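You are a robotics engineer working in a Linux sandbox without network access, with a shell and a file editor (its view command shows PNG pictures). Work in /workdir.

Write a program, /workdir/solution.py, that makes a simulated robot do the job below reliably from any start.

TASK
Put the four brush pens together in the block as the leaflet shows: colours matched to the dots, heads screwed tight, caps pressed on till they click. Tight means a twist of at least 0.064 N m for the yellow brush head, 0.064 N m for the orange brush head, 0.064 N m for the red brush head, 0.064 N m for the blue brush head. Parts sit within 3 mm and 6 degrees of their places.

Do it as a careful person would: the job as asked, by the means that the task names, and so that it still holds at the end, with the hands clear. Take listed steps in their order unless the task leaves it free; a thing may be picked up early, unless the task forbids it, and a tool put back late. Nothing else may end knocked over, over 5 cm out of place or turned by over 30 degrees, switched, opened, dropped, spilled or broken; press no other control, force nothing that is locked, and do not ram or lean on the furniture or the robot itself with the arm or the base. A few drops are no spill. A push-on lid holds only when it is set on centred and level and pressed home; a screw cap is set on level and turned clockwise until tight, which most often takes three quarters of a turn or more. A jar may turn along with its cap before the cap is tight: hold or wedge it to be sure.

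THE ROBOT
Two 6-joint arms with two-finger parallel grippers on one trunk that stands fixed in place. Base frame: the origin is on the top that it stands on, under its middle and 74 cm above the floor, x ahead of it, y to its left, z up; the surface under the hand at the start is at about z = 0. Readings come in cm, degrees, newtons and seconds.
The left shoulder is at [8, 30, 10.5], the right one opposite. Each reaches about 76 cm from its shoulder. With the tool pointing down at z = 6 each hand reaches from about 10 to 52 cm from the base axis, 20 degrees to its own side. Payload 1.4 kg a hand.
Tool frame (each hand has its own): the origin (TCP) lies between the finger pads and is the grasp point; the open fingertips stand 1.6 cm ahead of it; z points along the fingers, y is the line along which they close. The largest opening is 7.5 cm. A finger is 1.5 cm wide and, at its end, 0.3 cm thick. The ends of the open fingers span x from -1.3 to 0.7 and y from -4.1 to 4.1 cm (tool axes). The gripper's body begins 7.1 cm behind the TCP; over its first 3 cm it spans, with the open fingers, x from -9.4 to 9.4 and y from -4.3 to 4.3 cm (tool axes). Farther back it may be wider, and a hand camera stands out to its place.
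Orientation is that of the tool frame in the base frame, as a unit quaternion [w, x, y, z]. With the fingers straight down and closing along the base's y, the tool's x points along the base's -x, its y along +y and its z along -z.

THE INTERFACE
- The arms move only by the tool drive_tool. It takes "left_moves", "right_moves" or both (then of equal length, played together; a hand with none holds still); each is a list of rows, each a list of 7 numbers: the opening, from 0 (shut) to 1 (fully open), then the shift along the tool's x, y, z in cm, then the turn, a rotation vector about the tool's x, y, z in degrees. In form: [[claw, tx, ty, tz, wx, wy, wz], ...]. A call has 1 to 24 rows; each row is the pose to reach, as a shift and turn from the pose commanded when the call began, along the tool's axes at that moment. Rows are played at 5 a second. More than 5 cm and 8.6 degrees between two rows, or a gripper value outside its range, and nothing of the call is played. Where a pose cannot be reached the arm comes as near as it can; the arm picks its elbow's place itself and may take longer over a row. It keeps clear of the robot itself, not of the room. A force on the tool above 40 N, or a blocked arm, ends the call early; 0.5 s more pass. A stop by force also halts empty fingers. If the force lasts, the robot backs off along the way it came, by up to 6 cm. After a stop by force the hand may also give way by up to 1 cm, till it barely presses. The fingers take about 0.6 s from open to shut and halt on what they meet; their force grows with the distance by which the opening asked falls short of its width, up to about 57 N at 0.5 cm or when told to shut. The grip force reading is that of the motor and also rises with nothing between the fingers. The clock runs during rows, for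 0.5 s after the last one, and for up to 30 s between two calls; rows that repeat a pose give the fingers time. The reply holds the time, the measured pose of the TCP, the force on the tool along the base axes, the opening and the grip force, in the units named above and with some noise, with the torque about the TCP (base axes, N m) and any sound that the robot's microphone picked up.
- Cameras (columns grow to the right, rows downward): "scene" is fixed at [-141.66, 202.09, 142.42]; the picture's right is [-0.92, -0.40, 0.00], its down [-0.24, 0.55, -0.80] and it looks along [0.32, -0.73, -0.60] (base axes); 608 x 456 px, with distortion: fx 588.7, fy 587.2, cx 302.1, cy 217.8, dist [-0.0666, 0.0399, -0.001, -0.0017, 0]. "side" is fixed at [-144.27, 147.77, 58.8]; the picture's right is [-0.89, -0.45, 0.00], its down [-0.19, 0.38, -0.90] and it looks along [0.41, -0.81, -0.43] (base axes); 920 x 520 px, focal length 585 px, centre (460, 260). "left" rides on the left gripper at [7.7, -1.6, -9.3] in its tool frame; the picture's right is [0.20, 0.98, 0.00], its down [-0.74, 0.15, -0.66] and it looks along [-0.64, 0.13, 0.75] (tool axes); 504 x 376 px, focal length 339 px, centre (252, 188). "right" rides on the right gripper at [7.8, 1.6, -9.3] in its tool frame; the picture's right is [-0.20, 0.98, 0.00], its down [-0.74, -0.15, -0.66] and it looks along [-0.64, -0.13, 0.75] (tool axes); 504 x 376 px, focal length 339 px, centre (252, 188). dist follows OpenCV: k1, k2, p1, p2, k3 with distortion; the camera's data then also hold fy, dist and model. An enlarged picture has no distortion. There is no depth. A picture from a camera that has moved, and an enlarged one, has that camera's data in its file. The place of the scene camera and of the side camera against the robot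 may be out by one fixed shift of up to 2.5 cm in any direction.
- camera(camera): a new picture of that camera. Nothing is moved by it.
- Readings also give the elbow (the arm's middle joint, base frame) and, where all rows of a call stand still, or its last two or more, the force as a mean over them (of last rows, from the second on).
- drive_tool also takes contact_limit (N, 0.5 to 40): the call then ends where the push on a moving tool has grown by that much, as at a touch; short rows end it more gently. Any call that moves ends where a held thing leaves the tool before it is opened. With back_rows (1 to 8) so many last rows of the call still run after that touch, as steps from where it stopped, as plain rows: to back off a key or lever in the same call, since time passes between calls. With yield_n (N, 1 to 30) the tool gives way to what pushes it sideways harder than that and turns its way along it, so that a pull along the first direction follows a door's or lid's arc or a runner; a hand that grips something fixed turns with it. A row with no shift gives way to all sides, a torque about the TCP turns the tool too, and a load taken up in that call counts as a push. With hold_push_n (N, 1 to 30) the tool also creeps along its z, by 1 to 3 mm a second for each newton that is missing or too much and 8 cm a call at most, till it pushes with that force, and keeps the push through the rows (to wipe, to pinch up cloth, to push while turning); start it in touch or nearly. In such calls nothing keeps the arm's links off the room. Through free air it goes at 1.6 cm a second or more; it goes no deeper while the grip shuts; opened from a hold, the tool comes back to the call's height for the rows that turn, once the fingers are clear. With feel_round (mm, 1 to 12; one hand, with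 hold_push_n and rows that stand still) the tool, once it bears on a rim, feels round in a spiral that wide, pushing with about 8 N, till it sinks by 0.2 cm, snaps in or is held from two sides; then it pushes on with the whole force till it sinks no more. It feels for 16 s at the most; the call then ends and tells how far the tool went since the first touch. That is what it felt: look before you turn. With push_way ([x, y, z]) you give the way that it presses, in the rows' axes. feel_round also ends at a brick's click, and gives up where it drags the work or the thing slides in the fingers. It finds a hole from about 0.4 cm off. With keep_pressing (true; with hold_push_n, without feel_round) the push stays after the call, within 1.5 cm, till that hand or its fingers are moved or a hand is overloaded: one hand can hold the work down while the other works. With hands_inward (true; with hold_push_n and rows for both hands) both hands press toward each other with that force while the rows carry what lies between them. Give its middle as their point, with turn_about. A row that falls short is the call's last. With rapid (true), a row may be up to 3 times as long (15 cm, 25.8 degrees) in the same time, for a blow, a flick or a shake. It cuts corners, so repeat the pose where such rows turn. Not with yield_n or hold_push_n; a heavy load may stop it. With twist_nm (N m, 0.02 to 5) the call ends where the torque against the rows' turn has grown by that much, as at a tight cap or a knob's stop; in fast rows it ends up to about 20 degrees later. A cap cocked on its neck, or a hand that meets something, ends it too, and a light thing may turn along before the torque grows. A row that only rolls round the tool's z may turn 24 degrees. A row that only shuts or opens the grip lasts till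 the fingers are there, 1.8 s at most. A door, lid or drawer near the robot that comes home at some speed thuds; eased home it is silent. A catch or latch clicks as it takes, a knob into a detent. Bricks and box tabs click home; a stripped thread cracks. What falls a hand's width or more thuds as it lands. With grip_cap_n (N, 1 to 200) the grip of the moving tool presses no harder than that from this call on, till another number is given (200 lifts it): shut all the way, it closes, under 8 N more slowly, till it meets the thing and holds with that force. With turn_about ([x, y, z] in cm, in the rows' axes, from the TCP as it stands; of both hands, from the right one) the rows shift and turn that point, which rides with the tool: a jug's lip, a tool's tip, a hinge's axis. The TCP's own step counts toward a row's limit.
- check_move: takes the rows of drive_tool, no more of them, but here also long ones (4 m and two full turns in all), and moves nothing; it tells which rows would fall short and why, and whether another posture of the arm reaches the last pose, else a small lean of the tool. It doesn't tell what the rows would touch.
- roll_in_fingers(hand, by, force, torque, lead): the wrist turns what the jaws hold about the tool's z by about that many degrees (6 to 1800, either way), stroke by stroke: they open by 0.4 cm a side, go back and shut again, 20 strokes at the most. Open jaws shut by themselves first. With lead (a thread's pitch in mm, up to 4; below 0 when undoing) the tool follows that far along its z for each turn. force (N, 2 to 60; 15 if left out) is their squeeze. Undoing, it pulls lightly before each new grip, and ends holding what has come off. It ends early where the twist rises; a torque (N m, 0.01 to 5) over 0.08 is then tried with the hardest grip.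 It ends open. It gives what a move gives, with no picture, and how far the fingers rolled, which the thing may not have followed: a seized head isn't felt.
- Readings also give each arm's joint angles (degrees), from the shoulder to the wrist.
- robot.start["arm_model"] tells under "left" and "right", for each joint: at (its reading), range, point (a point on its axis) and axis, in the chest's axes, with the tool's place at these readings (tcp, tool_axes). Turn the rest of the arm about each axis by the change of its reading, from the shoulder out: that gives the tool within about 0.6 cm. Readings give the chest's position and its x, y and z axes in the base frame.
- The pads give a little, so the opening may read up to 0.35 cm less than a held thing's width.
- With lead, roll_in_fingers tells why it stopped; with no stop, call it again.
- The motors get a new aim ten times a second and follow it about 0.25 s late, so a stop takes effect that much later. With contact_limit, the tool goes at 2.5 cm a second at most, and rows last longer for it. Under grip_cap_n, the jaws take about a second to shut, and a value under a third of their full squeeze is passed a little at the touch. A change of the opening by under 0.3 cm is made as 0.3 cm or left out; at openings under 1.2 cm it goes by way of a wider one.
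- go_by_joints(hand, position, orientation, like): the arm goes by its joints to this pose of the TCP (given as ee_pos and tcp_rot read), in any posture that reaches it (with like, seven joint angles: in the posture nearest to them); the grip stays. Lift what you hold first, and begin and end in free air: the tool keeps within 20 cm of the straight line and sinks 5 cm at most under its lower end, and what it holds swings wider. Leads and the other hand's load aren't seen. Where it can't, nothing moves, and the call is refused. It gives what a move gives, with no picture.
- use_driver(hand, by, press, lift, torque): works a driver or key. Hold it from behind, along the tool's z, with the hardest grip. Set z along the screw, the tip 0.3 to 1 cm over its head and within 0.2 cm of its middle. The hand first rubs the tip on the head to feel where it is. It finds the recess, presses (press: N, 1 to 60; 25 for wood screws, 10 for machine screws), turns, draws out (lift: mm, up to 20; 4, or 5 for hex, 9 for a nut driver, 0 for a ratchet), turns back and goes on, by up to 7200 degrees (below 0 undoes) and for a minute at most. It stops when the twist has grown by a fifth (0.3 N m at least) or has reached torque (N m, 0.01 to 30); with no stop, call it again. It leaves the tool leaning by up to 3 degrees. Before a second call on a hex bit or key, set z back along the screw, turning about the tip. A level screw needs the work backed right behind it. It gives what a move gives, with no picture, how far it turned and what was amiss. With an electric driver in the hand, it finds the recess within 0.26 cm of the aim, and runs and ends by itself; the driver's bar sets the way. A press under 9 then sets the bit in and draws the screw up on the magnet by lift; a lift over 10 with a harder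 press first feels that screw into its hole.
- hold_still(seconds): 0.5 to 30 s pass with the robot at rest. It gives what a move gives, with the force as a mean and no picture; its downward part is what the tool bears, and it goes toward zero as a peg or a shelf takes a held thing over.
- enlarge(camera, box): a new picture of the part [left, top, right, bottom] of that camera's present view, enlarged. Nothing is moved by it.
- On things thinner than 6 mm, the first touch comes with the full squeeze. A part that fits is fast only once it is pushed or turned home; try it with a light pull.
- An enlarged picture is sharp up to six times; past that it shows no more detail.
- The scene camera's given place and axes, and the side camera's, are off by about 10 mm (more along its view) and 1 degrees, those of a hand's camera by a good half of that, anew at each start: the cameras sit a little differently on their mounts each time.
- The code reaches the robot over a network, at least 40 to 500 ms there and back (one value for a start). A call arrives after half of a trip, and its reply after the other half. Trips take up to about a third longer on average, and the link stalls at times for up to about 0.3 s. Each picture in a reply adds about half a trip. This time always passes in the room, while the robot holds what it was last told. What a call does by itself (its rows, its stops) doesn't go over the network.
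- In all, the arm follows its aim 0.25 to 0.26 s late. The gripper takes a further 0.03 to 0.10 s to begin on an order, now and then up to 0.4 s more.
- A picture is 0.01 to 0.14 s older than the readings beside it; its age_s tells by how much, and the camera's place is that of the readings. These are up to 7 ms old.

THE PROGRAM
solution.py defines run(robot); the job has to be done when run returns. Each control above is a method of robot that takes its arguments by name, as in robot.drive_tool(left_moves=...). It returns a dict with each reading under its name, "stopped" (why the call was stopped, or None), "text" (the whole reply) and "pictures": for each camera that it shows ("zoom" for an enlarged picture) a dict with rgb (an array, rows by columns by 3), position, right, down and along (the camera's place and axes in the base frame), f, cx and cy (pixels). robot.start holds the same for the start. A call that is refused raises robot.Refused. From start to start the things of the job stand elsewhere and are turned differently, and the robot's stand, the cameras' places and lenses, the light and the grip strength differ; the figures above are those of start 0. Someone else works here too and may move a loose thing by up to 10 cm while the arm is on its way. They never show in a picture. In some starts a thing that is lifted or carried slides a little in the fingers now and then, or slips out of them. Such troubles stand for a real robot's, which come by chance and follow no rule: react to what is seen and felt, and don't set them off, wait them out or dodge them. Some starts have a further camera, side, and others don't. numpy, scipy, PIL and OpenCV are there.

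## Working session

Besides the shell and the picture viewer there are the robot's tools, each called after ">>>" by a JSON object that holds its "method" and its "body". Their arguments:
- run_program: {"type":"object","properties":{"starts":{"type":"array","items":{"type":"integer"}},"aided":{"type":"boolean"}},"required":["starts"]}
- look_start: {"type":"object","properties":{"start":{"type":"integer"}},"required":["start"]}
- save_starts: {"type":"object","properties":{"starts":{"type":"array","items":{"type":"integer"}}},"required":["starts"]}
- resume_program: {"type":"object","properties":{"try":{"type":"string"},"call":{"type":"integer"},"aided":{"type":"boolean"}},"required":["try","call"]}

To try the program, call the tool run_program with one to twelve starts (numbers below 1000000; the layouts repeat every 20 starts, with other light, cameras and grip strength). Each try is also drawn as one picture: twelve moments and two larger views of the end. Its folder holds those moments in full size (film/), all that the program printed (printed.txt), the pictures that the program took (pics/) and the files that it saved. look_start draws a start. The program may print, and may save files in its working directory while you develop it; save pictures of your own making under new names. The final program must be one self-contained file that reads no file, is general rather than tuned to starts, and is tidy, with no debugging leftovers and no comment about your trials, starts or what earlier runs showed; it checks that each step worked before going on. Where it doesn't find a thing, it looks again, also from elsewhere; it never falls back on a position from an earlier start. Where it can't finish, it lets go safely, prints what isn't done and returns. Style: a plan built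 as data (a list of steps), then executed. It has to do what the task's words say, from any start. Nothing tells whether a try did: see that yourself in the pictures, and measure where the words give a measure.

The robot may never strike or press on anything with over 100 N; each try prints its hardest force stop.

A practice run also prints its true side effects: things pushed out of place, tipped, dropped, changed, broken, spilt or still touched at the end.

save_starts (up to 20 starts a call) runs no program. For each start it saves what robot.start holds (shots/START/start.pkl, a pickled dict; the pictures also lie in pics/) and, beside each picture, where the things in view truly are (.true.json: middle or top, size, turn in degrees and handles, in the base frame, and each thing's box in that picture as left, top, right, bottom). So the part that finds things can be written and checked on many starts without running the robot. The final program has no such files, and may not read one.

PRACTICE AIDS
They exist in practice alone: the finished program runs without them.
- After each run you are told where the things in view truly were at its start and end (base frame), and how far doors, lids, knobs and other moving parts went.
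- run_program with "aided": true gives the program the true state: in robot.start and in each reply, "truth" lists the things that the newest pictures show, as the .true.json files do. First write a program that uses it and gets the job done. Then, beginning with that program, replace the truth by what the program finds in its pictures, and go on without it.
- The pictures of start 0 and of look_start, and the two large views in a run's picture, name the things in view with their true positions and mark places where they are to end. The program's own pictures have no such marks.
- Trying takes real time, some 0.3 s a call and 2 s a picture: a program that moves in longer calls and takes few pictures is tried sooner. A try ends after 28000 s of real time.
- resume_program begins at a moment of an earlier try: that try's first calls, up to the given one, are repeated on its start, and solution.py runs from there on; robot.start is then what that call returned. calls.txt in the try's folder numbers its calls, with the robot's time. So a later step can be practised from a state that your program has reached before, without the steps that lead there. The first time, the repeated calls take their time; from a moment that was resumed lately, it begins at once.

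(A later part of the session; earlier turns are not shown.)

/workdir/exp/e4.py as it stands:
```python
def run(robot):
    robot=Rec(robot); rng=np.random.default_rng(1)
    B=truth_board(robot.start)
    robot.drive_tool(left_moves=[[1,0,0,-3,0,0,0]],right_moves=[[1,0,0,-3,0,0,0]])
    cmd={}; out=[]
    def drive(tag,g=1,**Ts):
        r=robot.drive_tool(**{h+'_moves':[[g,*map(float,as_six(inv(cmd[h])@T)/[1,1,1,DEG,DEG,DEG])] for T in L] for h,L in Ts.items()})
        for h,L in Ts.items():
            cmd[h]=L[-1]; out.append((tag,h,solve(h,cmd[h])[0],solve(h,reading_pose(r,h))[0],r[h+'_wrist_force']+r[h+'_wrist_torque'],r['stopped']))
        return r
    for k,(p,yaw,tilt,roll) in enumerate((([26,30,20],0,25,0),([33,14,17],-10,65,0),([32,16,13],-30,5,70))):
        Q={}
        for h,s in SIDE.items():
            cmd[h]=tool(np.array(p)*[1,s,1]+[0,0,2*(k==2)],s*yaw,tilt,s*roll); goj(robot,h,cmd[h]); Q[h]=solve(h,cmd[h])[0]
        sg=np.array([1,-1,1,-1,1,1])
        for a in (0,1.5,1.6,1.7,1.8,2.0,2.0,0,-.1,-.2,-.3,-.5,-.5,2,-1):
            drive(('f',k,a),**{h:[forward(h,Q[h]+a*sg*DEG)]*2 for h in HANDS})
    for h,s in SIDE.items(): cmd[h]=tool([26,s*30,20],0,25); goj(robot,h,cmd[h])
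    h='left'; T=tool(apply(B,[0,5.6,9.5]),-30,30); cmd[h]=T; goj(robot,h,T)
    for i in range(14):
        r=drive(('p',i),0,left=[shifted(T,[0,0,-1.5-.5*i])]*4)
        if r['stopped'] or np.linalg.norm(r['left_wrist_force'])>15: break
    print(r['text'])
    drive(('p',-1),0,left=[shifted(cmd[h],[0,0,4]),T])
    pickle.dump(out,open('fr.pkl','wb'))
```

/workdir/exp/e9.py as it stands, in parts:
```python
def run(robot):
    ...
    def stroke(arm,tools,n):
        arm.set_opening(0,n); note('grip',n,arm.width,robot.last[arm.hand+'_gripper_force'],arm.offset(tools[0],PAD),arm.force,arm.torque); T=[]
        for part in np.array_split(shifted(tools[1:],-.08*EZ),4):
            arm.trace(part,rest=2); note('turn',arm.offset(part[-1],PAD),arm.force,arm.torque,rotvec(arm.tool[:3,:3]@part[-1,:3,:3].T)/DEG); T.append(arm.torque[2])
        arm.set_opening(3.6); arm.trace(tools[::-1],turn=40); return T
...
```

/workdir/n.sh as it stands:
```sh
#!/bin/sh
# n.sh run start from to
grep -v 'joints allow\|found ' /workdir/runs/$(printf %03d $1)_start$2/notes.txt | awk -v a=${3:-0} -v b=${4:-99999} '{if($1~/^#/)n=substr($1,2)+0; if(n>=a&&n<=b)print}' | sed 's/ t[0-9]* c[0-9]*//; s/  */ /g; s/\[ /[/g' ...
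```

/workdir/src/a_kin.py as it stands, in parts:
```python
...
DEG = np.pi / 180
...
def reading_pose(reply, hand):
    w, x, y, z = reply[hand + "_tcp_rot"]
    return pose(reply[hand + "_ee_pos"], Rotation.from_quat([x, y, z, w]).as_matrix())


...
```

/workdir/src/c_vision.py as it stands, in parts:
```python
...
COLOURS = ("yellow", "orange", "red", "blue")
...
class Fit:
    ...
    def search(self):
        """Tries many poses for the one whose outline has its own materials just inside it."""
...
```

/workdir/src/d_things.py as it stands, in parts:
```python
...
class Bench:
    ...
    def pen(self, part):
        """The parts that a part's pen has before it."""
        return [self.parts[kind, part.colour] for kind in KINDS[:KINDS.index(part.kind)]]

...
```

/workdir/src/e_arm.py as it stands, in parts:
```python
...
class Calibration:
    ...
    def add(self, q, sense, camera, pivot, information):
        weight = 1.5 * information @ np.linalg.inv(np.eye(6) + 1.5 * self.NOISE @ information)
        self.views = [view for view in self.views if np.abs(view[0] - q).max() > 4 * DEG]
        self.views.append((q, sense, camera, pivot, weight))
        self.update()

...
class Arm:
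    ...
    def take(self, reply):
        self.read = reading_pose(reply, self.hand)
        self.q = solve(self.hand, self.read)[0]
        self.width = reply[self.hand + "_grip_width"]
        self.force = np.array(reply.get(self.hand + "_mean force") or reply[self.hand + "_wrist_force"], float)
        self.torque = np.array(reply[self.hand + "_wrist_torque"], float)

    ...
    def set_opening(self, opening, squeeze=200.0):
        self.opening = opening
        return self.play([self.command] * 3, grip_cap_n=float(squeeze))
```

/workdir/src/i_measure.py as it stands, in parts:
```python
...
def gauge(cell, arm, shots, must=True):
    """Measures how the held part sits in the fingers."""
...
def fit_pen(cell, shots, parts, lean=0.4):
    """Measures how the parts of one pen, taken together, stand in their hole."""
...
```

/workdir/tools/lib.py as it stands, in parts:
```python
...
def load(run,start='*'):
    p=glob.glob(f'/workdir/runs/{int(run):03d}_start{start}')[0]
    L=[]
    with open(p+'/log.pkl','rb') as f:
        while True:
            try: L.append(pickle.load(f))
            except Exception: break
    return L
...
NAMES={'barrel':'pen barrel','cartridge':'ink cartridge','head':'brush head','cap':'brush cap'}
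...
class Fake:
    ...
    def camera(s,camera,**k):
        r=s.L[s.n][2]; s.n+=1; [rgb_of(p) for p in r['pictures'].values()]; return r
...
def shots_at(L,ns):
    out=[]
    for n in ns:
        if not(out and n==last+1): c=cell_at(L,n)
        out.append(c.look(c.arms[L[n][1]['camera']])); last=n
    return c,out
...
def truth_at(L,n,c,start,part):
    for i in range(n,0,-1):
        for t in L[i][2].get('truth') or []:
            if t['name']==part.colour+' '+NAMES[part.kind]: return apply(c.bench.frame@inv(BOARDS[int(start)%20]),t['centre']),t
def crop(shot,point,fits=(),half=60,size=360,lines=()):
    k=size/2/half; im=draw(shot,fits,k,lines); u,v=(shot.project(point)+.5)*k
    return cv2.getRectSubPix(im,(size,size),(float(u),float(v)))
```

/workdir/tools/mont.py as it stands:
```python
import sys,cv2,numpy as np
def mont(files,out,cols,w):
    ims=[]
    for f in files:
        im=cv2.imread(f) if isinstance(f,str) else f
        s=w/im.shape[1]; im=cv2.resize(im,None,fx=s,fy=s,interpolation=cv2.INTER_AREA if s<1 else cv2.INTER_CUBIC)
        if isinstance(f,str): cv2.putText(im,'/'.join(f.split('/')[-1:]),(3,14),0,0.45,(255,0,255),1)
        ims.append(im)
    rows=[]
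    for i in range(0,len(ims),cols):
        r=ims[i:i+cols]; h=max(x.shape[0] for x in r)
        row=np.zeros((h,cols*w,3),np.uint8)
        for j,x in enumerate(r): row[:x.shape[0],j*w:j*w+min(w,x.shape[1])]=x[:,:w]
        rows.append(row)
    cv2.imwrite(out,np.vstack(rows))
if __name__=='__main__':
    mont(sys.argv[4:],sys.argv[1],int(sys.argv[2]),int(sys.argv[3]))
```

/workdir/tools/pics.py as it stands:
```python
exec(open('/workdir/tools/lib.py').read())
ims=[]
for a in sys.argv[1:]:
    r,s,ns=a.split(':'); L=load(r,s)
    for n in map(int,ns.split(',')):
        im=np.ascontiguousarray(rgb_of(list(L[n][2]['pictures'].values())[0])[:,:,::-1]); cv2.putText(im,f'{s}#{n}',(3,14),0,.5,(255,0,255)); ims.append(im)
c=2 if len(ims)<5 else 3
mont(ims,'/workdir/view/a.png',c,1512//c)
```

```bash
cd /workdir && for s in 0 5 6 7; do ./n.sh 16 $s | grep -E ' (screw|stroke|placed [a-z]* head|reached [a-z]* head)' | awk '/stroke/{n=$3; f=$NF; t=$4" "$5; next} {if(n!="") printf " -> turns %s %s firm %s\n", n,t,f; n=""; if($2=="screw") printf "%s", $0; else print}END{printf " -> turns %s %s firm %s\n", n,t,f}' | sed 's/err\[[^]]*\]//'; echo; done | cut -c1-100
```

```text
#561 reached blue head 0.16 0.48
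#566 placed blue head  tilt0 0.84 192 [0.12 0.27 0.13]
#566 screw blue head right 31 0.00#566 screw blue head right 31 0.00#566 screw blue head right 31 0.
#625 placed orange head  tilt0 0.67 276 [0.02 0.41 0.16]
#625 screw orange head right 31 5.00 -> turns 7.99 [0.15 -0.03] firm 0
#759 screw orange head right 31 5.00 -> turns 7.92 [0.2 0.04] firm 0
#885 screw orange head right 31 5.00 -> turns 2.57 [0.13 0.11] firm 2
#945 placed orange head  tilt0 0.76 366 [0.04 0.05 0.15]
#979 reached yellow head 0.22 0.64
#1056 reached yellow head 0.13 0.61
#1063 placed yellow head  tilt0 0.72 265 [0.05 0.37 0.31]
#1063 screw yellow head left 31 10.00#1064 screw yellow head left 31 10.00 -> turns 3.40 [0.18 0.14]
#1142 placed yellow head  tilt0 0.67 286 [0.04 0.05 0.16]
#1142 screw blue head right 31 0.00 -> turns 3.40 [0.2 0.2] firm 2
#1218 placed blue head  tilt0 0.75 332 [0.04 0.05 0.07]
#1278 reached red head 0.07 0.48
 -> turns  [0.2 0.2] firm 2

#679 reached blue head 0.08 0.48
#684 placed blue head  tilt0 0.84 195 [0.05 0.26 0.1 ]
#684 screw blue head left 31 5.00#684 screw blue head left 31 5.00#684 screw blue head left 31 5.00#
#867 reached orange head 0.20 0.64
#874 placed orange head  tilt0 0.64 252 [0.01 0.38 0.56]
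#874 screw orange head left 31 0.00 -> turns 4.72 [0.18 0.11] firm 2
#973 placed orange head  tilt0 0.71 277 [0.07 0.07 0.08]
#1020 reached yellow head 0.24 0.61
#1027 placed yellow head  tilt0 0.64 283 [0.02 0.38 0.23]
#1027 screw yellow head left 31 0.00 -> turns 3.40 [0.14 0.2 firm 2
#1107 placed yellow head  tilt0 0.71 335 [0.02 0.05 0.3 ]
#1107 screw blue head left 31 5.00 -> turns 3.40 [0.2 0.12] firm 2
#1180 placed blue head  tilt0 0.68 328 [0.08 0.09 0.22]
#1213 reached red head 0.05 0.34
#1220 placed red head  tilt0 0.78 409 [0.02 0.38 0.04]
#1220 screw red head left 31 10.00 -> turns 3.40 [0.2 0.14] firm 2
#1298 placed red head  tilt0 0.82 318 [0.16 0.06 0.11]
 -> turns  [0.2 0.14] firm 2

#710 reached blue head 0.08 0.69
#717 placed blue head  tilt0 0.77 394 [0.03 0.37 0.23]
#717 screw blue head left 31 5.00 -> turns 3.40 [0.19 0.17] firm 2
#789 placed blue head  tilt0 0.85 404 [0.02 0.06 0.39]
#826 reached red head 0.12 0.65
#879 reached red head 0.05 0.50
#884 placed red head  tilt0 0.87 195 [0.08 0.29 0.07]
#884 screw red head left 31 10.00#884 screw red head left 31 10.00#884 screw red head left 31 10.00#
#941 placed yellow head  tilt0 0.60 151 [0.05 0.42 1.02]
#941 screw yellow head left 31 0.00 -> turns 7.64 [0.08 0.46] firm 0
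#1079 screw yellow head left 31 0.00 -> turns 7.71 [0.05 0.47] firm 0
#1220 screw yellow head left 31 0.00 -> turns 7.92 [0.01 0.4 firm 0
#1351 screw yellow head left 31 0.00 -> turns 0.90 [0.09 0.26] firm 2
#1390 placed yellow head  tilt0 0.67 328 [0.09 -0.03 1.02]
#1390 screw red head left 31 10.00 -> turns 7.99 [0.18 0.05] firm 0
#1527 screw red head left 31 10.00#1531 screw red head left 31 10.00 -> turns 7.92 [0.17 0.04] firm 
#1662 screw red head left 31 10.00 -> turns 7.99 [0.23 0.03] firm 0
#1800 screw red head left 31 10.00 -> turns 5.07 [0.21 0.11] firm 2
#1899 placed red head  tilt0 0.75 283 [0.08 0.02 0.28]
#1927 reached orange head 0.22 0.50
#1932 placed orange head  tilt0 0.78 173 [0.02 0.31 0.62]
#1932 screw orange head left 31 10.00 -> turns 3.40 [0.23 0.21] firm 2
#2006 placed orange head  tilt0 0.75 194 [0.12 -0.07 0.08]
 -> turns  [0.23 0.21] firm 2

#611 reached blue head 0.03 0.37
#618 placed blue head  tilt0 0.73 284 [0.03 0.38 0.54]
#618 screw blue head left 31 5.00 -> turns 4.24 [0.18 0.09] firm 2
#702 placed blue head  tilt0 0.78 374 [0.05 0.04 0.34]
#755 reached red head 0.06 0.59
#762 placed red head  tilt0 0.64 263 [0.31 0.34 0.86]
#762 screw red head left 28 0.00 -> turns 7.88 [0.12 0.05] firm 0
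#907 screw red head left 28 0.00 -> turns 7.88 [0.17 0.02] firm 0
#1050 screw red head left 28 0.00 -> turns 7.88 [0.19 0.02] firm 0
#1193 screw red head left 28 0.00 -> turns 7.88 [0.21 0.06] firm 0
#1335 screw red head left 28 0.00 -> turns 7.88 [0.13 -0.02] firm 0
#1477 screw red head left 28 0.00 -> turns 7.88 [0.12 -0.01] firm 0
#1621 screw red head left 28 0.00 -> turns 7.88 [0.18 -0.01] firm 0
#1819 reached orange head 0.22 0.63
#1826 placed orange head  tilt0 0.65 265 [0.02 0.44 0.28]
#1826 screw orange head left 30 0.00 -> turns 5.31 [0.08 0.37] firm 2
#1931 placed orange head  tilt0 0.71 193 [0.14 0.11 0.17]
#1962 reached yellow head 0.10 0.65
#1969 placed yellow head  tilt0 0.62 215 [0.01 0.37 0.58]
#1969 screw yellow head left 31 0.00 -> turns 3.40 [0.22 0.12] firm 2
#2043 placed yellow head  tilt0 0.75 197 [0.02 0.07 1.17]
#2043 screw red head left 31 15.00 -> turns 3.82 [0.09 0.27] firm 2
#2128 placed red head  tilt0 0.69 262 [0.29 0.04 0.22]
 -> turns  [0.09 0.27] firm 2
```

```bash
cd /workdir && f() { ./n.sh 16 $1 $2 $3 | grep -v '^#[0-9]* \(pen\|inspect try\|sureness 0.00\)' | cut -c1-120; echo; }; f 0 976 1001; f 6 823 848; f 5 700 738 | grep -v lower; f 6 180 210| grep -v 'lower\|push'; cat > /tmp/q.py <<'E'
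import re,numpy as np
free=[];tight=[]
for s in (0,5,6,7):
    seen=set(); cur=None
    for l in open(f'/workdir/runs/016_start{s}/notes.txt'):
        m=re.search(r' screw (\w+)',l)
        if m: cur=m[1]; first=cur not in seen
        m=re.search(r'stroke ([\d.]+) \[(.*)\]',l)
        if m:
            seen.add(cur); t=float(m[1]); v=list(map(float,m[2].split()))
            if first and t<2.95: free.append(v)
            elif t>3.2 or not first: tight.append(v)
for n,a in (('free',free),('tight',tight)):
    a=np.array(a); print(n,len(a)); print(np.percentile(np.c_[a,a.max(1),a.mean(1)],[0,2,10,50,90,98,100],axis=0).T.round(2))
E
python /tmp/q.py; python tools/pics.py 16:0:1277,1278,1281,1282,979,982,983,978,1265
```

```text
#976 lower 0.30 [0.05 -0.2 0.33] [-0.8 1.2 1.1] 1.30
#977 lower 0.00 [0.16 -0.3 0.6 ] [-0.6 0.5 2.7] 1.30
#979 gauge yellow head 0.74 101 0 [0.03 0.02 0.03 0.13 0.12 0. ]
#979 reached yellow head 0.22 0.64
#986 measure failed yellow head 0.03 12
#992 measure failed yellow head 0.07 35
#998 measure failed yellow head 0.08 39
#998 TROUBLE the yellow head is not on its pen

#823 lower 0.30 [0.24 -0.16 0.34] [-1. 0.7 2.2] 1.30
#824 lower 0.00 [0.31 -0.31 0.63] [-0.4 1. 2. ] 1.30
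#826 gauge red head 0.54 82 0 [-0.02 0.02 0. 0.19 -0.2 0. ]
#826 reached red head 0.12 0.65
#828 TEXT drive_tool heard: thud
#833 measure failed red head 0.22 58
#839 measure failed red head 0.08 40
#845 measure failed red head 0.18 63
#845 TROUBLE the red head is not on its pen

#703 gauge orange head 0.80 177 0 [0.06 -0.01 0.01 0.29 0.03 0. ]
#703 line up orange head err[0. 0. 0.06] tilt1 [-0.03 -0.01 -0.06 0.22 0.12 -0.21] 0.00
#716 gauge orange head 0.85 184 0 [-0.11 0.05 0.04 0.48 0.1 0. ]
#716 reached orange head 0.16 0.68
#718 TEXT drive_tool heard: thud, thud, thud
#723 measure failed orange head 0.02 8
#729 measure failed orange head 0.07 26
#735 measure failed orange head 0.05 22
#735 TROUBLE the orange head is not on its pen

#197 gauge red barrel 0.77 132 0 [-0.57 0.23 0.12 0.95 5.08 0. ]
#197 sureness 4.00
#198 TEXT drive_tool heard: thud
#201 measure failed red barrel 0.07 13
#203 measure failed red barrel 0.03 3
#207 measure failed red barrel 0.04 7
#207 TROUBLE the red barrel is not on its pen
#209 recognised red barrel 0.76 False [43.81 6.11 1.8 ]

free 120
[[-0.04 -0.03 -0.01  0.02  0.05  0.07  0.09]
 [-0.05 -0.04 -0.01  0.02  0.05  0.08  0.12]
 [-0.01  0.    0.01  0.03  0.06  0.08  0.12]
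 [-0.02 -0.01 -0.    0.02  0.04  0.06  0.1 ]]
tight 357
[[-0.02  0.02  0.05  0.11  0.2   0.23  0.31]
 [-0.04 -0.03  0.    0.05  0.26  0.46  0.49]
 [ 0.02  0.05  0.08  0.15  0.27  0.46  0.49]
 [ 0.02  0.02  0.04  0.1   0.2   0.26  0.29]]Traceback (most recent call last):
  File "/workdir/tools/pics.py", line 6, in <module>
    im=np.ascontiguousarray(rgb_of(list(L[n][2]['pictures'].values())[0])[:,:,::-1]); cv2.putText(im,f'{s}#{n}',(3,14),0,.5,(255,0,255)); ims.append(im)
                                   ~~~~~~~~~~~~~~~~~~~~~~~~~~~~~~~~~~^^^
IndexError: list index out of range
```

View /workdir/view/a.png

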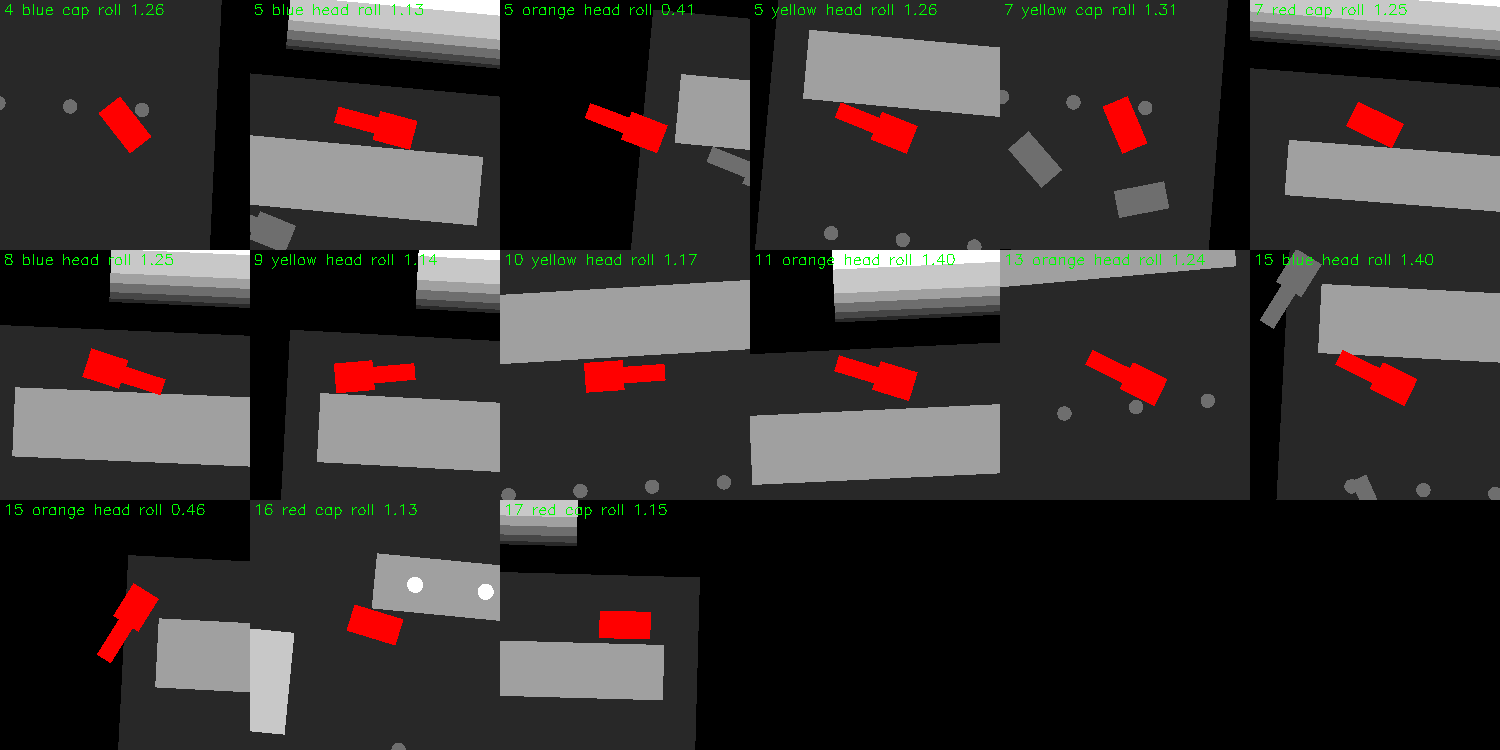

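```bash
cd /workdir && cat > tools/tr.py <<'E'
exec(open('/workdir/tools/lib.py').read())
for a in sys.argv[1:]:
    r,s,n0,n1,*names=a.split(':'); L=load(r,s); print(a)
    for i in range(int(n0),int(n1)+1):
        n,k,R=L[i]; T={t['name']:t for t in R.get('truth') or []}; h='left' if 'left_moves' in k or k.get('camera')=='left' or k.get('hand')=='left' else 'right'
        o=[i,n[:3],h[0]]
        if n[0] in 'dg': o+=[R['t'],R[h+'_ee_pos'],R[h+'_grip_width'],R[h+'_gripper_force'],k.get('grip_cap_n','')]
        for nm in names:
            c,kd=nm.split('_'); t=T.get(c+' '+NAMES[kd]); o.append('|' if not t else '| %s y%d t%d'%(t['centre'],t['yaw'],t['tilt']))
        print(*[str(x).replace(', ',' ') for x in o])
E
python tools/tr.py 16:0:1275:1283:red_head:red_barrel:red_cartridge 16:0:975:984:yellow_head:yellow_barrel 16:6:822:831:red_head:red_barrel 16:5:712:720:orange_head:orange_barrel; python tools/pics.py 16:0:1278,1282,978,979,983,984 16:6:825,826,831
```

```text
16:0:1275:1283:red_head:red_barrel:red_cartridge
1275 dri r 2182.1 [31.57 -4.96 13.09] 2.09 22.4  | [32.1 -5.5 13.7] y137 t1 | [32.3 -5.5 6.4] y-175 t0 | [32.3 -5.5 7.3] y-85 t0
1276 dri r 2183.1 [31.59 -4.99 12.94] 2.09 22.3  | [32.1 -5.5 13.6] y137 t1 | [32.4 -5.5 6.4] y-175 t0 | [32.4 -5.5 7.3] y-85 t0
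1277 dri r 2184.1 [31.59 -4.94 12.93] 2.09 22.1  | [32.2 -5.5 13.6] y137 t1 | [32.4 -5.5 6.4] y-175 t0 | [32.4 -5.5 7.3] y-85 t0
1278 cam r | [32.2 -5.5 13.6] y137 t1 | [32.4 -5.5 6.4] y-175 t0 | [32.4 -5.5 7.3] y-85 t0
1279 dri r 2185.5 [31.68 -4.83 13.11] 2.09 22.0  | [32.2 -5.3 13.7] y137 t1 | [32.4 -5.5 6.4] y-175 t0 | [32.4 -5.5 7.3] y-85 t0
1280 dri r 2187.0 [31.68 -4.96 12.98] 3.78 0.0 200.0 | [56.9 -63.9 1.0] y88 t101 | [32.4 -5.5 6.4] y-175 t0 | [32.4 -5.5 7.3] y-85 t0
1281 dri r 2188.6 [29.1 -3.6 13.8] 3.78 0.0  | [56.5 -63.6 1.0] y82 t90 | [32.4 -5.5 6.4] y-175 t0 | [32.4 -5.5 7.3] y-85 t0
1282 cam r | [56.5 -63.6 1.0] y82 t90 | [32.4 -5.5 6.4] y-175 t0 | [32.4 -5.5 7.3] y-85 t0
1283 enl r | [56.5 -63.6 1.0] y82 t90 | [32.4 -5.5 6.4] y-175 t0 | [32.4 -5.5 7.3] y-85 t0
16:0:975:984:yellow_head:yellow_barrel
975 dri l 1632.0 [30.79 5.75 13.23] 2.09 22.5  | [31.6 5.6 13.6] y49 t0 | [31.5 5.7 6.4] y-175 t0
976 dri l 1633.0 [30.81 5.67 13.23] 2.09 22.2  | [31.7 5.6 13.6] y49 t1 | [31.5 5.6 6.4] y-175 t1
977 dri l 1634.0 [30.9 5.6 13.2] 2.09 22.1  | [31.7 5.5 13.6] y49 t1 | [31.5 5.6 6.4] y-175 t1
978 cam l | [31.7 5.5 13.6] y49 t1 | [31.5 5.6 6.4] y-175 t1
979 cam r | [31.7 5.5 13.6] y49 t1 | [31.5 5.6 6.4] y-175 t1
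980 dri l 1635.8 [30.89 5.73 13.42] 2.09 21.9  | [31.7 5.5 13.7] y49 t1 | [31.5 5.6 6.4] y-175 t0
981 dri l 1637.3 [30.84 5.8 13.43] 3.81 0.0 200.0 | [25.5 15.3 2.0] y-110 t90 | [31.5 5.7 6.4] y-175 t0
982 dri l 1638.9 [29.05 7.2 14.11] 3.81 0.0  | [25.5 15.3 2.0] y-110 t90 | [31.5 5.7 6.4] y-175 t0
983 cam l | [25.5 15.3 2.0] y-110 t90 | [31.5 5.7 6.4] y-175 t0
984 cam r | [25.5 15.3 2.0] y-110 t90 | [31.5 5.7 6.4] y-175 t0
16:6:822:831:red_head:red_barrel
822 dri l 1428.3 [32.14 6.56 12.6] 2.1 22.2  | [32.4 6.1 13.6] y47 t0 | [32.3 6.3 6.4] y2 t0
823 dri l 1429.6 [32.36 6.45 12.6] 2.1 22.5  | [32.5 6.0 13.6] y47 t1 | [32.4 6.2 6.4] y2 t1
824 dri l 1430.9 [32.42 6.31 12.58] 2.1 22.2  | [32.6 5.9 13.6] y47 t1 | [32.4 6.2 6.4] y2 t2
825 cam l | [32.6 5.9 13.6] y47 t1 | [32.4 6.2 6.4] y2 t2
826 cam r | [32.6 5.9 13.6] y47 t1 | [32.4 6.2 6.4] y2 t2
827 dri l 1433.9 [32.38 6.54 12.86] 2.1 22.4  | [32.5 6.0 13.8] y47 t1 | [32.3 6.3 6.4] y2 t0
828 dri l 1435.4 [32.28 6.53 12.83] 3.8 0.0 200.0 | [22.2 21.3 1.9] y-157 t90 | [32.3 6.2 6.4] y2 t0
829 dri l 1437.3 [30.53 8.5 14.25] 3.8 0.1  | [22.2 21.3 1.9] y-157 t90 | [32.3 6.2 6.4] y2 t0
830 cam l | [22.2 21.3 1.9] y-157 t90 | [32.3 6.2 6.4] y2 t0
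831 cam r | [22.2 21.3 1.9] y-157 t90 | [32.3 6.2 6.4] y2 t0
16:5:712:720:orange_head:orange_barrel
712 dri l 1201.1 [35.42 15.93 12.81] 2.08 22.4  | [35.7 15.1 13.6] y139 t1 | [35.7 15.2 6.4] y-95 t0
713 dri l 1202.4 [35.47 15.93 12.8] 2.08 22.2  | [35.7 15.0 13.6] y139 t0 | [35.8 15.2 6.4] y-95 t1
714 dri l 1203.7 [35.51 15.84 12.77] 2.08 22.1  | [35.8 15.0 13.6] y139 t1 | [35.8 15.1 6.4] y-95 t1
715 cam l | [35.8 15.0 13.6] y139 t1 | [35.8 15.1 6.4] y-95 t1
716 cam r | [35.8 15.0 13.6] y139 t1 | [35.8 15.1 6.4] y-95 t1
717 dri l 1206.6 [35.41 15.93 13.04] 2.08 21.8  | [35.7 15.0 13.7] y139 t1 | [35.7 15.2 6.4] y-95 t0
718 dri l 1208.3 [35.42 15.9 13.07] 3.77 0.1 200.0 | [56.2 44.4 1.0] y-69 t95 | [35.7 15.2 6.4] y-95 t0
719 dri l 1210.4 [35.6 18.11 16.25] 3.77 0.1  | [56.3 43.6 1.0] y-69 t90 | [35.7 15.2 6.4] y-95 t0
720 cam l | [56.3 43.6 1.0] y-69 t90 | [35.7 15.2 6.4] y-95 t0
```

View /workdir/view/a.png

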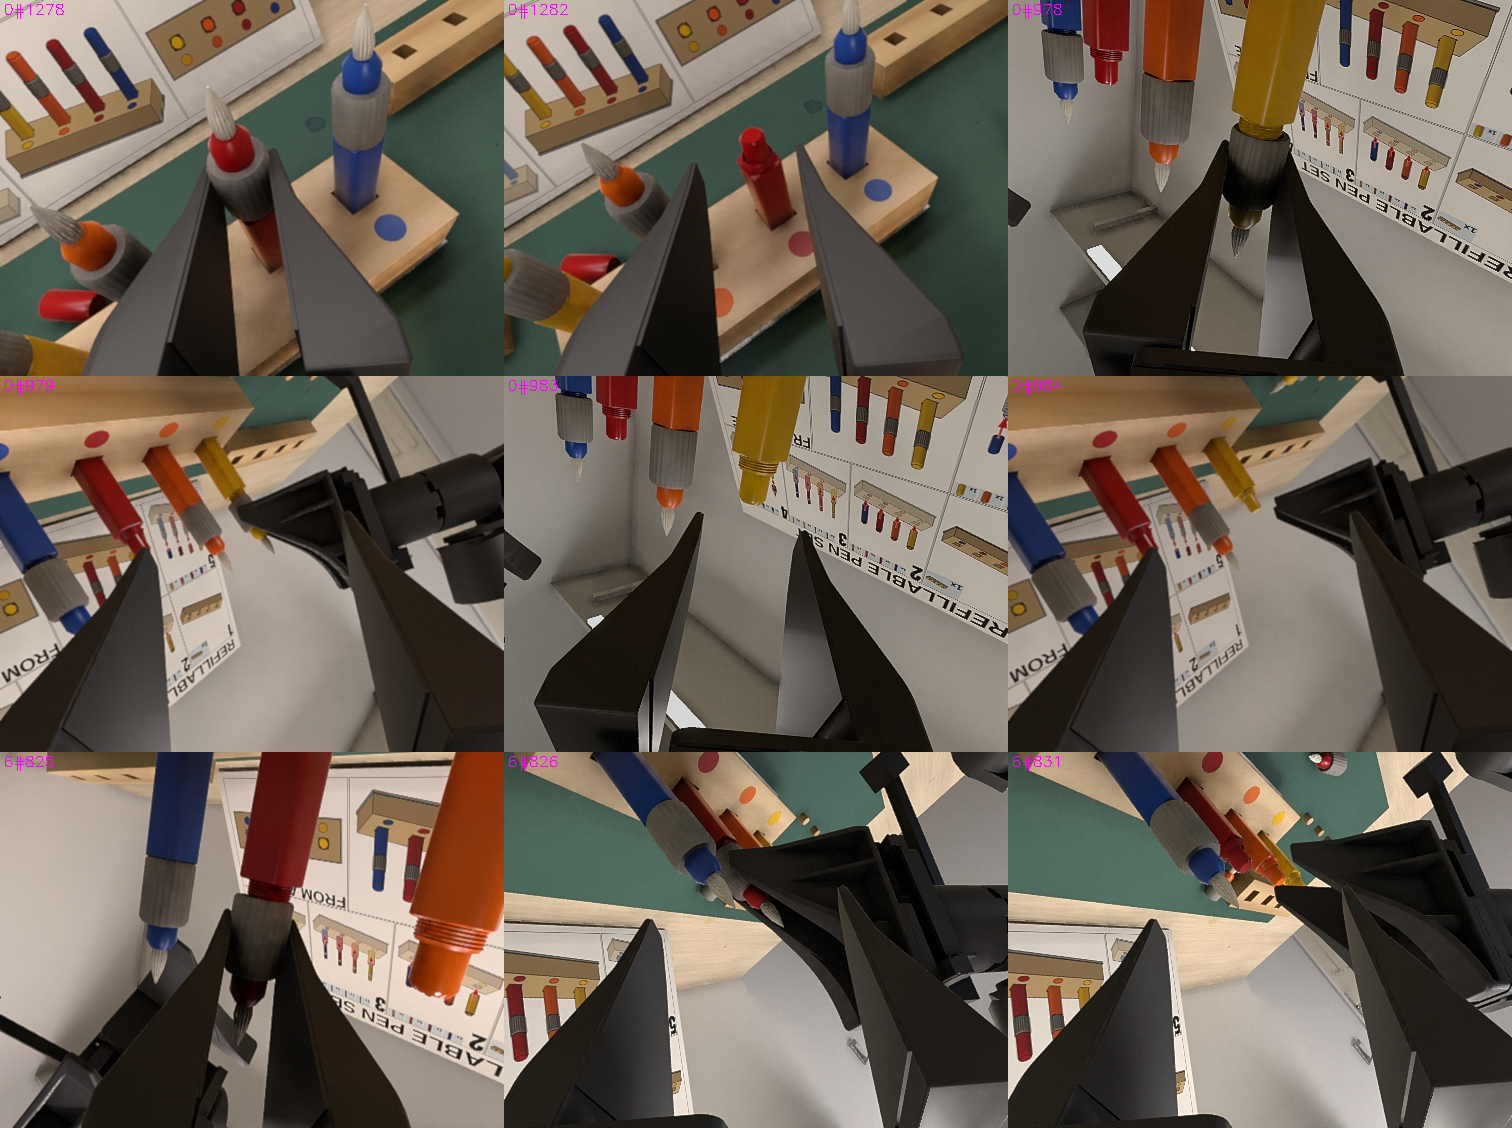

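```bash
cd /workdir && cat > /tmp/q.py <<'E'
exec(open('/workdir/tools/lib.py').read())
for s in (0,5,6,7):
    L=load(16,s); TT=[{t['name']:t for t in R.get('truth') or []} for n,k,R in L]
    for i,(n,k,R) in enumerate(L):
        if k.get('grip_cap_n')==200 and 'cam' in (L[i-2][0][:3],L[i-1][0][:3],L[i-3][0][:3],L[i-4][0][:3]):
          for kd in ('head','cap'):
            for c in COLOURS:
                nm=c+' '+NAMES[kd]; a=[TT[j].get(nm) for j in (i-2,i-1,i)]; b=TT[i-1].get(c+' pen barrel'); h='left' if 'left_moves' in k else 'right'
                if all(a) and b and a[1]['centre'][2]>12 and np.linalg.norm(np.array(a[1]['centre'])-R[h+'_ee_pos'])<1.6:
                    print(s,i,nm,'tilt %d'%(np.arccos(-reading_pose(R,h)[2,2])/DEG),*[(np.array(x['centre'])-b['centre']-[0,0,6.6 if kd=='head' else 8.4]).round(1) for x in a],[x['tilt'] for x in a],[int(x['yaw']) for x in a])
    del L
E
python /tmp/q.py | sed 's/  */ /g'; ./n.sh 16 6 95 198 | grep -v '^#[0-9]* \(inspect try\|sureness\)' | cut -c1-110 | awk 'NR<26 || NR%4==0 || !/push|lower/'
```

```text
0 563 blue brush head tilt 61 [0. 0.1 0.6] [0. 0.1 0.8] [0.1 0. 0.3] [1, 1, 0] [95, 95, 70]
0 620 orange brush head tilt 75 [ 0.2 -0.2 0.6] [ 0. -0.1 0.7] [0. 0. 0.3] [2, 0, 0] [20, 20, -7]
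0 981 yellow brush head tilt 77 [ 0.2 -0.1 0.6] [ 0.2 -0.1 0.7] [ -6. 9.7 -11. ] [1, 1, 90] [49, 49, -110]
0 1058 yellow brush head tilt 76 [ 0.1 -0.2 0.6] [-0.1 -0.1 0.7] [-0.1 0. 0.3] [2, 1, 0] [-161, -161, -151]
0 1280 red brush head tilt 75 [-0.2 0. 0.6] [-0.2 0.2 0.7] [ 24.5 -58.4 -12. ] [1, 1, 101] [137, 137, 88]
0 1494 yellow brush cap tilt 43 [0. 0.1 0.1] [0. 0.1 0.1] [0. 0.1 0.1] [2, 2, 0] [79, 79, 79]
0 1546 orange brush cap tilt 74 [0.1 0.3 0.1] [0. 0.2 0.3] [ 0. -0.1 0.1] [1, 1, 0] [140, 140, 140]
0 1616 blue brush cap tilt 75 [0.2 0.1 0.1] [0. 0. 0.2] [ 0. -0.1 0.1] [1, 1, 0] [125, 125, 125]
5 718 orange brush head tilt 61 [ 0.1 -0.2 0.6] [ 0. -0.2 0.7] [ 20.5 29.2 -12. ] [1, 1, 95] [139, 139, -69]
5 869 orange brush head tilt 76 [ 0.1 -0.3 0.6] [-0.1 -0.2 0.7] [0. 0. 0.3] [1, 1, 0] [-161, -161, -157]
5 1215 red brush head tilt 62 [ 0.1 -0.1 0.2] [ 0. -0.1 0.4] [-0.1 0. 0.2] [1, 1, 0] [84, 84, 84]
5 1342 yellow brush cap tilt 42 [ 0.1 -0.1 0.1] [ 0. -0.1 0.1] [0. 0. 0.1] [3, 3, 0] [10, 10, 9]
6 712 blue brush head tilt 59 [ 0.2 -0.2 0.6] [ 0.1 -0.1 0.6] [ 0. -0.1 0.3] [2, 1, 0] [48, 48, 62]
6 828 red brush head tilt 60 [ 0.3 -0.4 0.6] [ 0.2 -0.3 0.8] [-10.1 15. -11.1] [1, 1, 90] [47, 47, -157]
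6 881 red brush head tilt 62 [-0.2 0. 0.6] [-0.2 0. 0.9] [0. 0.1 0.3] [2, 2, 0] [-168, -169, -170]
6 938 yellow brush head tilt 73 [-0.2 0. 0.6] [-0.2 0. 0.6] [0. 0. 0.3] [1, 1, 0] [122, 122, 106]
6 1929 orange brush head tilt 59 [-0.1 -0.1 0.6] [-0.1 -0.1 0.7] [0. 0. 0.3] [1, 0, 0] [106, 106, 106]
6 2203 red brush cap tilt 74 [0. 0.1 0.2] [0. 0.1 0.2] [0. 0. 0.1] [1, 1, 0] [-175, -175, -178]
6 2301 blue brush cap tilt 71 [ 0.1 -0.1 0.2] [ 0. -0.1 0.3] [0. 0. 0.1] [4, 4, 0] [107, 107, 109]
7 757 red brush head tilt 77 [ 0.5 -0.2 0.6] [ 0.3 -0.1 0.7] [-0.1 -0.1 0.3] [1, 1, 0] [56, 56, 60]
7 1821 orange brush head tilt 78 [ 0.2 -0.3 0.6] [ 0.1 -0.2 0.8] [0. 0. 0.3] [2, 1, 0] [55, 55, 117]
7 1964 yellow brush head tilt 77 [ 0.1 -0.1 0.6] [0. 0. 0.9] [0. 0. 0.3] [1, 1, 0] [105, 105, 102]
7 2818 blue brush cap tilt 89 [-0.1 0.2 0.1] [-0.1 0.1 0.1] [0. 0. 0.1] [1, 1, 0] [137, 137, 137]
#100 gauge red barrel 0.47 93 0 [0.97 0.11 0.05 0.46 -6.14 0. ]
#100 line up red barrel err[0.33 0.06 0.01] tilt1 [-1.06 -0.03 0.08 -0.46 6.13 -0.52] 0.00
#103 gauge red barrel 0.47 95 0 [0.15 0.17 -0.22 1.09 -2.88 -0. ]
#103 line up red barrel err[0.29 0.09 -0.31] tilt6 [-0.05 -0.11 0.21 -0.79 2.66 0.2 ] 0.00
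#105 lower 3.70 [-0.11 -0.12 0.05] [0.1 -0.2 -0.2] -0.60
#106 lower 3.40 [-0.03 -0.01 -0.19] [0.8 -0.9 0.9] -0.20
#107 lower 3.10 [-0.05 0.01 -0.04] [1.2 -0.6 0.6] 0.90
#108 lower 2.80 [0.01 0.01 0.03] [0.3 -1.4 2. ] 0.60
#109 lower 2.50 [-0.08 0.1 0.03] [1.3 -0.6 1.2] 0.60
#110 lower 2.20 [-0.08 0.11 0.17] [0.4 -0.5 8.4] 0.60
#112 gauge red barrel 0.61 94 0 [-0.27 0.14 -0.14 1.02 2.91 -0. ]
#112 reached red barrel 0.33 2.26
#114 push [-0.16 0.03 2.32] 0.05 12.00 [-0.8 2. 7.8] 1.72
#115 push [-0.15 0.12 2.28] 0.04 14.81 [1.5 -1.1 14.4] 1.72
#116 push [-0.07 0.14 2.28] 0.00 18.16 [-0.7 3.1 12.4] 1.72
#117 push [-0.14 0.1 2.25] 0.03 20.92 [0.4 1. 15.3] 1.72
#118 push [-0.17 0.1 2.23] 0.02 23.88 [1.4 -0.3 18.5] 1.72
#119 push [-0.18 0.15 2.21] 0.02 26.88 [1.2 -0.6 19.8] 1.72
#120 push [-0.22 0.3 2.06] 0.15 25.98 [0.3 -0.5 20.8] 1.72
#121 push [-0.2 0.27 1.8 ] 0.26 26.66 [0.6 -0.5 24.5] 1.72
#122 push [0.11 0.32 1.37] 0.43 28.38 [1. 1.6 24.4] 1.72
#123 push [0.66 0.32 1.1 ] 0.27 28.95 [3.1 1.5 23.3] 1.74
#124 push [1.39 0.34 0.96] 0.14 32.00 [5.8 0.8 21.5] 1.74
#127 gauge red barrel 0.77 141 0 [-2.79 0.32 0.95 1.99 22.16 0. ]
#130 gauge red barrel 0.73 146 0 [-0.34 0.21 -0.07 1.48 2.51 -0. ]
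#130 line up red barrel err[-0.18 -0.01 -0.48] tilt32 [3.48 -0.2 0.45 -0.16 -27.64 0.44] 0.00
#133 gauge red barrel 0.66 124 0 [0.2 0.23 0.05 1.14 0.67 -0. ]
#133 line up red barrel err[0.35 0.09 -0.39] tilt4 [-0.25 -0.08 -0.12 0.83 -0.9 -0.22] 0.00
#138 lower 2.80 [0.02 -0.06 0.04] [0.7 0.6 1. ] 0.40
#143 gauge red barrel 0.72 115 0 [-0.26 0.1 0.01 0.8 2.07 0. ]
#143 reached red barrel 0.23 2.31
#147 push [0.2 0.03 2.21] 0.02 9.55 [0.2 0.7 5.7] 1.72
#151 push [0.11 0.12 2.01] 0.03 15.84 [-2.5 1.1 16.9] 1.72
#155 push [-0.05 0.29 1.36] 0.34 19.67 [-2.7 1.2 23. ] 1.72
#159 push [0.11 0.44 1.22] 0.03 28.52 [-2.2 1.3 26.5] 1.72
#163 gauge red barrel 0.73 116 0 [-0.02 0.04 0.02 0.21 -0.06 -0. ]
#166 gauge red barrel 0.70 127 0 [0.08 0.16 -0.11 0.45 -0.48 -0. ]
#166 line up red barrel err[0.32 0.06 -0.54] tilt4 [-0.02 -0.29 0.24 0.37 -1.28 -0.66] 0.00
#171 lower 2.80 [0.02 0.04 0.06] [-0.3 0.5 1.3] 0.40
#176 gauge red barrel 0.68 114 0 [-0.09 0.09 0.13 0.53 0.36 -0. ]
#176 reached red barrel 0.09 2.28
#180 push [0.17 0.04 2.05] 0.07 8.16 [-1.1 2.1 7.5] 1.72
#184 push [-0. 0.07 1.87] 0.07 15.73 [-1.1 -0.3 17.1] 1.72
#188 push [0.02 0.25 1.23] 0.22 18.11 [-1. 0.3 20.6] 1.72
#192 push [0.26 0.43 1.03] 0.07 26.90 [1.7 -1.3 25.6] 1.72
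#197 gauge red barrel 0.77 132 0 [-0.57 0.23 0.12 0.95 5.08 0. ]
#198 TEXT drive_tool heard: thud
```

```bash
cd /workdir && for s in 0 5 6 7; do ./n.sh 16 $s | grep -E ' (gauge|line up|reached) [a-z]* barrel' | sed 's/ barrel//' | awk '/gauge/{g=$4" "$5" w"$6; next} /line up/{print $1,$4,g,$5,$6,$7; next} {print $1,"  reached",$4,$5}' | tr '\n' ';' | cut -c1-900; echo; done
cat > tools/held.py <<'E'
exec(open('/workdir/tools/lib.py').read())
FITS=[]; _F=Fit
class Fit(_F):
    def __init__(s,*a,**k): super().__init__(*a,**k); FITS.append(s)
ims=[]
for a in sys.argv[1:]:
    r,s,ns=a.split(':'); L=load(r,s); ns=list(map(int,ns.split(','))); c,shots=shots_at(L,ns); arm=[a for a in c.arms.values() if a.load][0]; p=arm.load; B=FITS[-len(ns):]
    fit_pen(c,shots,c.bench.pen(p)); gauge(c,arm,shots,False); t=truth_at(L,ns[-1],c,s,p); print(a,p.middle-t[0],t[1]['tilt'],[(round(b.match,2),b.count) for b in B])
    f=min(FITS[-2:],key=lambda f:np.abs(f.frame-p.frame).max())
    for sh in shots: ims.append(crop(sh,p.middle,[f]+B,half=int(min(188,.75*(p.length+2)*339/np.linalg.norm(sh.camera[:3,3]-p.middle))),size=376))
mont(ims,'/workdir/view/a.png',4,376)
E
python tools/held.py 16:6:99,100 16:6:111,112 16:7:131,132 16:0:370,371
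```

```text
#60 blue 0.78 194 w0 err[0.09 -0.02 0.03];#70   reached 0.10 1.79;#98 red 0.76 181 w0 err[0.03 0.04 0.06];#108   reached 0.08 2.06;#137 orange 0.87 198 w0 err[0.08 0.06 0.1;#147   reached 0.05 1.31;#160 orange 0.87 199 w1 err[0.04 0.06 0.08];#170   reached 0.04 1.54;#184 orange 0.88 202 w1 err[0.03 0.05 0.02];#194   reached 0.05 2.12;#224 yellow 0.85 198 w0 err[0.05 0.01 0.04];#234   reached 0.03 2.04;

#59 blue 0.82 189 w0 err[0.03 -0.04 0.04];#69   reached 0.04 1.59;#97 red 0.58 124 w0 err[0.11 0.03 0.07];#100 red 0.46 97 w0 err[0.16 0. -0.35];#109   reached 0.55 2.41;#112 red 0.65 137 w0 err[0.05 -0.03 -0.43];#115 red 0.61 132 w0 err[0.09 0.05 -0.39];#125   reached 0.07 2.39;#147 red 0.89 157 w0 err[-0.19 0.04 -0.54];#150 red 0.76 138 w0 err[0.08 -0. -0.51];#160   reached 0.14 2.14;#190 orange 0.80 160 w0 err[0.01 -0.03 0.06];#200   reached 0.30 1.44;#213 orange 0.71 135 w0 err[-0.08 -0.04 -0.71];#216 orange 0.86 173 w1 err[0.02 -0.06 0.07];#219 orange 0.81 157 w0 err[0.01 0.02 0.09];#229   reached 0.28 1.68;#257 yellow 0.83 167 w0 err[0.07 -0.03 0.09];#267   reached 0.05 1.94;

#60 blue 0.82 202 w0 err[0.05 -0.05 0.01];#70   reached 0.08 2.07;#100 red 0.47 93 w0 err[0.33 0.06 0.01];#103 red 0.47 95 w0 err[0.29 0.09 -0.31];#112   reached 0.33 2.26;#130 red 0.73 146 w0 err[-0.18 -0.01 -0.48];#133 red 0.66 124 w0 err[0.35 0.09 -0.39];#143   reached 0.23 2.31;#166 red 0.70 127 w0 err[0.32 0.06 -0.54];#176   reached 0.09 2.28;#259 red 0.78 160 w0 err[0.09 -0.09 0.02];#271   reached 0.31 2.49;#306 orange 0.82 172 w0 err[-0.07 0.04 0.06];#316   reached 0.27 1.83;#344 yellow 0.75 147 w0 err[0.11 0.1 -0.01];#354   reached 0.26 2.04;

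#60 blue 0.79 175 w0 err[0.04 0.03 0.08];#70   reached 0.06 1.96;#101 red 0.48 105 w0 err[0.46 0.11 -0.33];#104 red 0.54 110 w0 err[0.12 0.04 -0.34];#107 red 0.47 97 w0 err[0.12 0.06 -0.36];#117   reached 0.53 2.36;#120 red 0.51 105 w0 err[0.1 -0.02 -0.39];#129   reached 0.72 2.46;#138 red 0.68 147 w0 err[0.1 0.02 0.;#148   reached 0.07 2.05;#177 orange 0.77 142 w0 err[0.11 -0.04 0.03];#187   reached 0.33 2.07;#217 yellow 0.66 122 w0 err[0.06 0.01 0.02];#227   reached 0.26 1.82;

gauge red barrel 0.47 93 0 [ 0.97  0.11  0.05  0.46 -6.14  0.  ]
16:6:99,100 [0.33 0.06 0.01] 1 [(0.97, 287), (0.99, 329)]
gauge red barrel 0.61 94 0 [-0.27  0.14 -0.14  1.02  2.91 -0.  ]
16:6:111,112 [ 0.24  0.09 -0.54] 10 [(0.96, 366), (0.93, 295)]
gauge red barrel 0.43 90 0 [  1.39   0.29   0.02   2.09 -11.28   0.  ]
16:7:131,132 [-0.05  0.09 -0.24] 5 [(0.96, 282), (0.94, 296)]
pen orange barrel 0.86 112 [-0.05 -0.05 -0.   -0.19 -0.27 -0.18]
gauge orange cartridge 0.55 12 0 [ 0.12  0.02 -0.08  0.01 -0.17  0.  ]
16:0:370,371 [0.09 0.02 0.01] 1 [(0.87, 245), (0.87, 188)]
```

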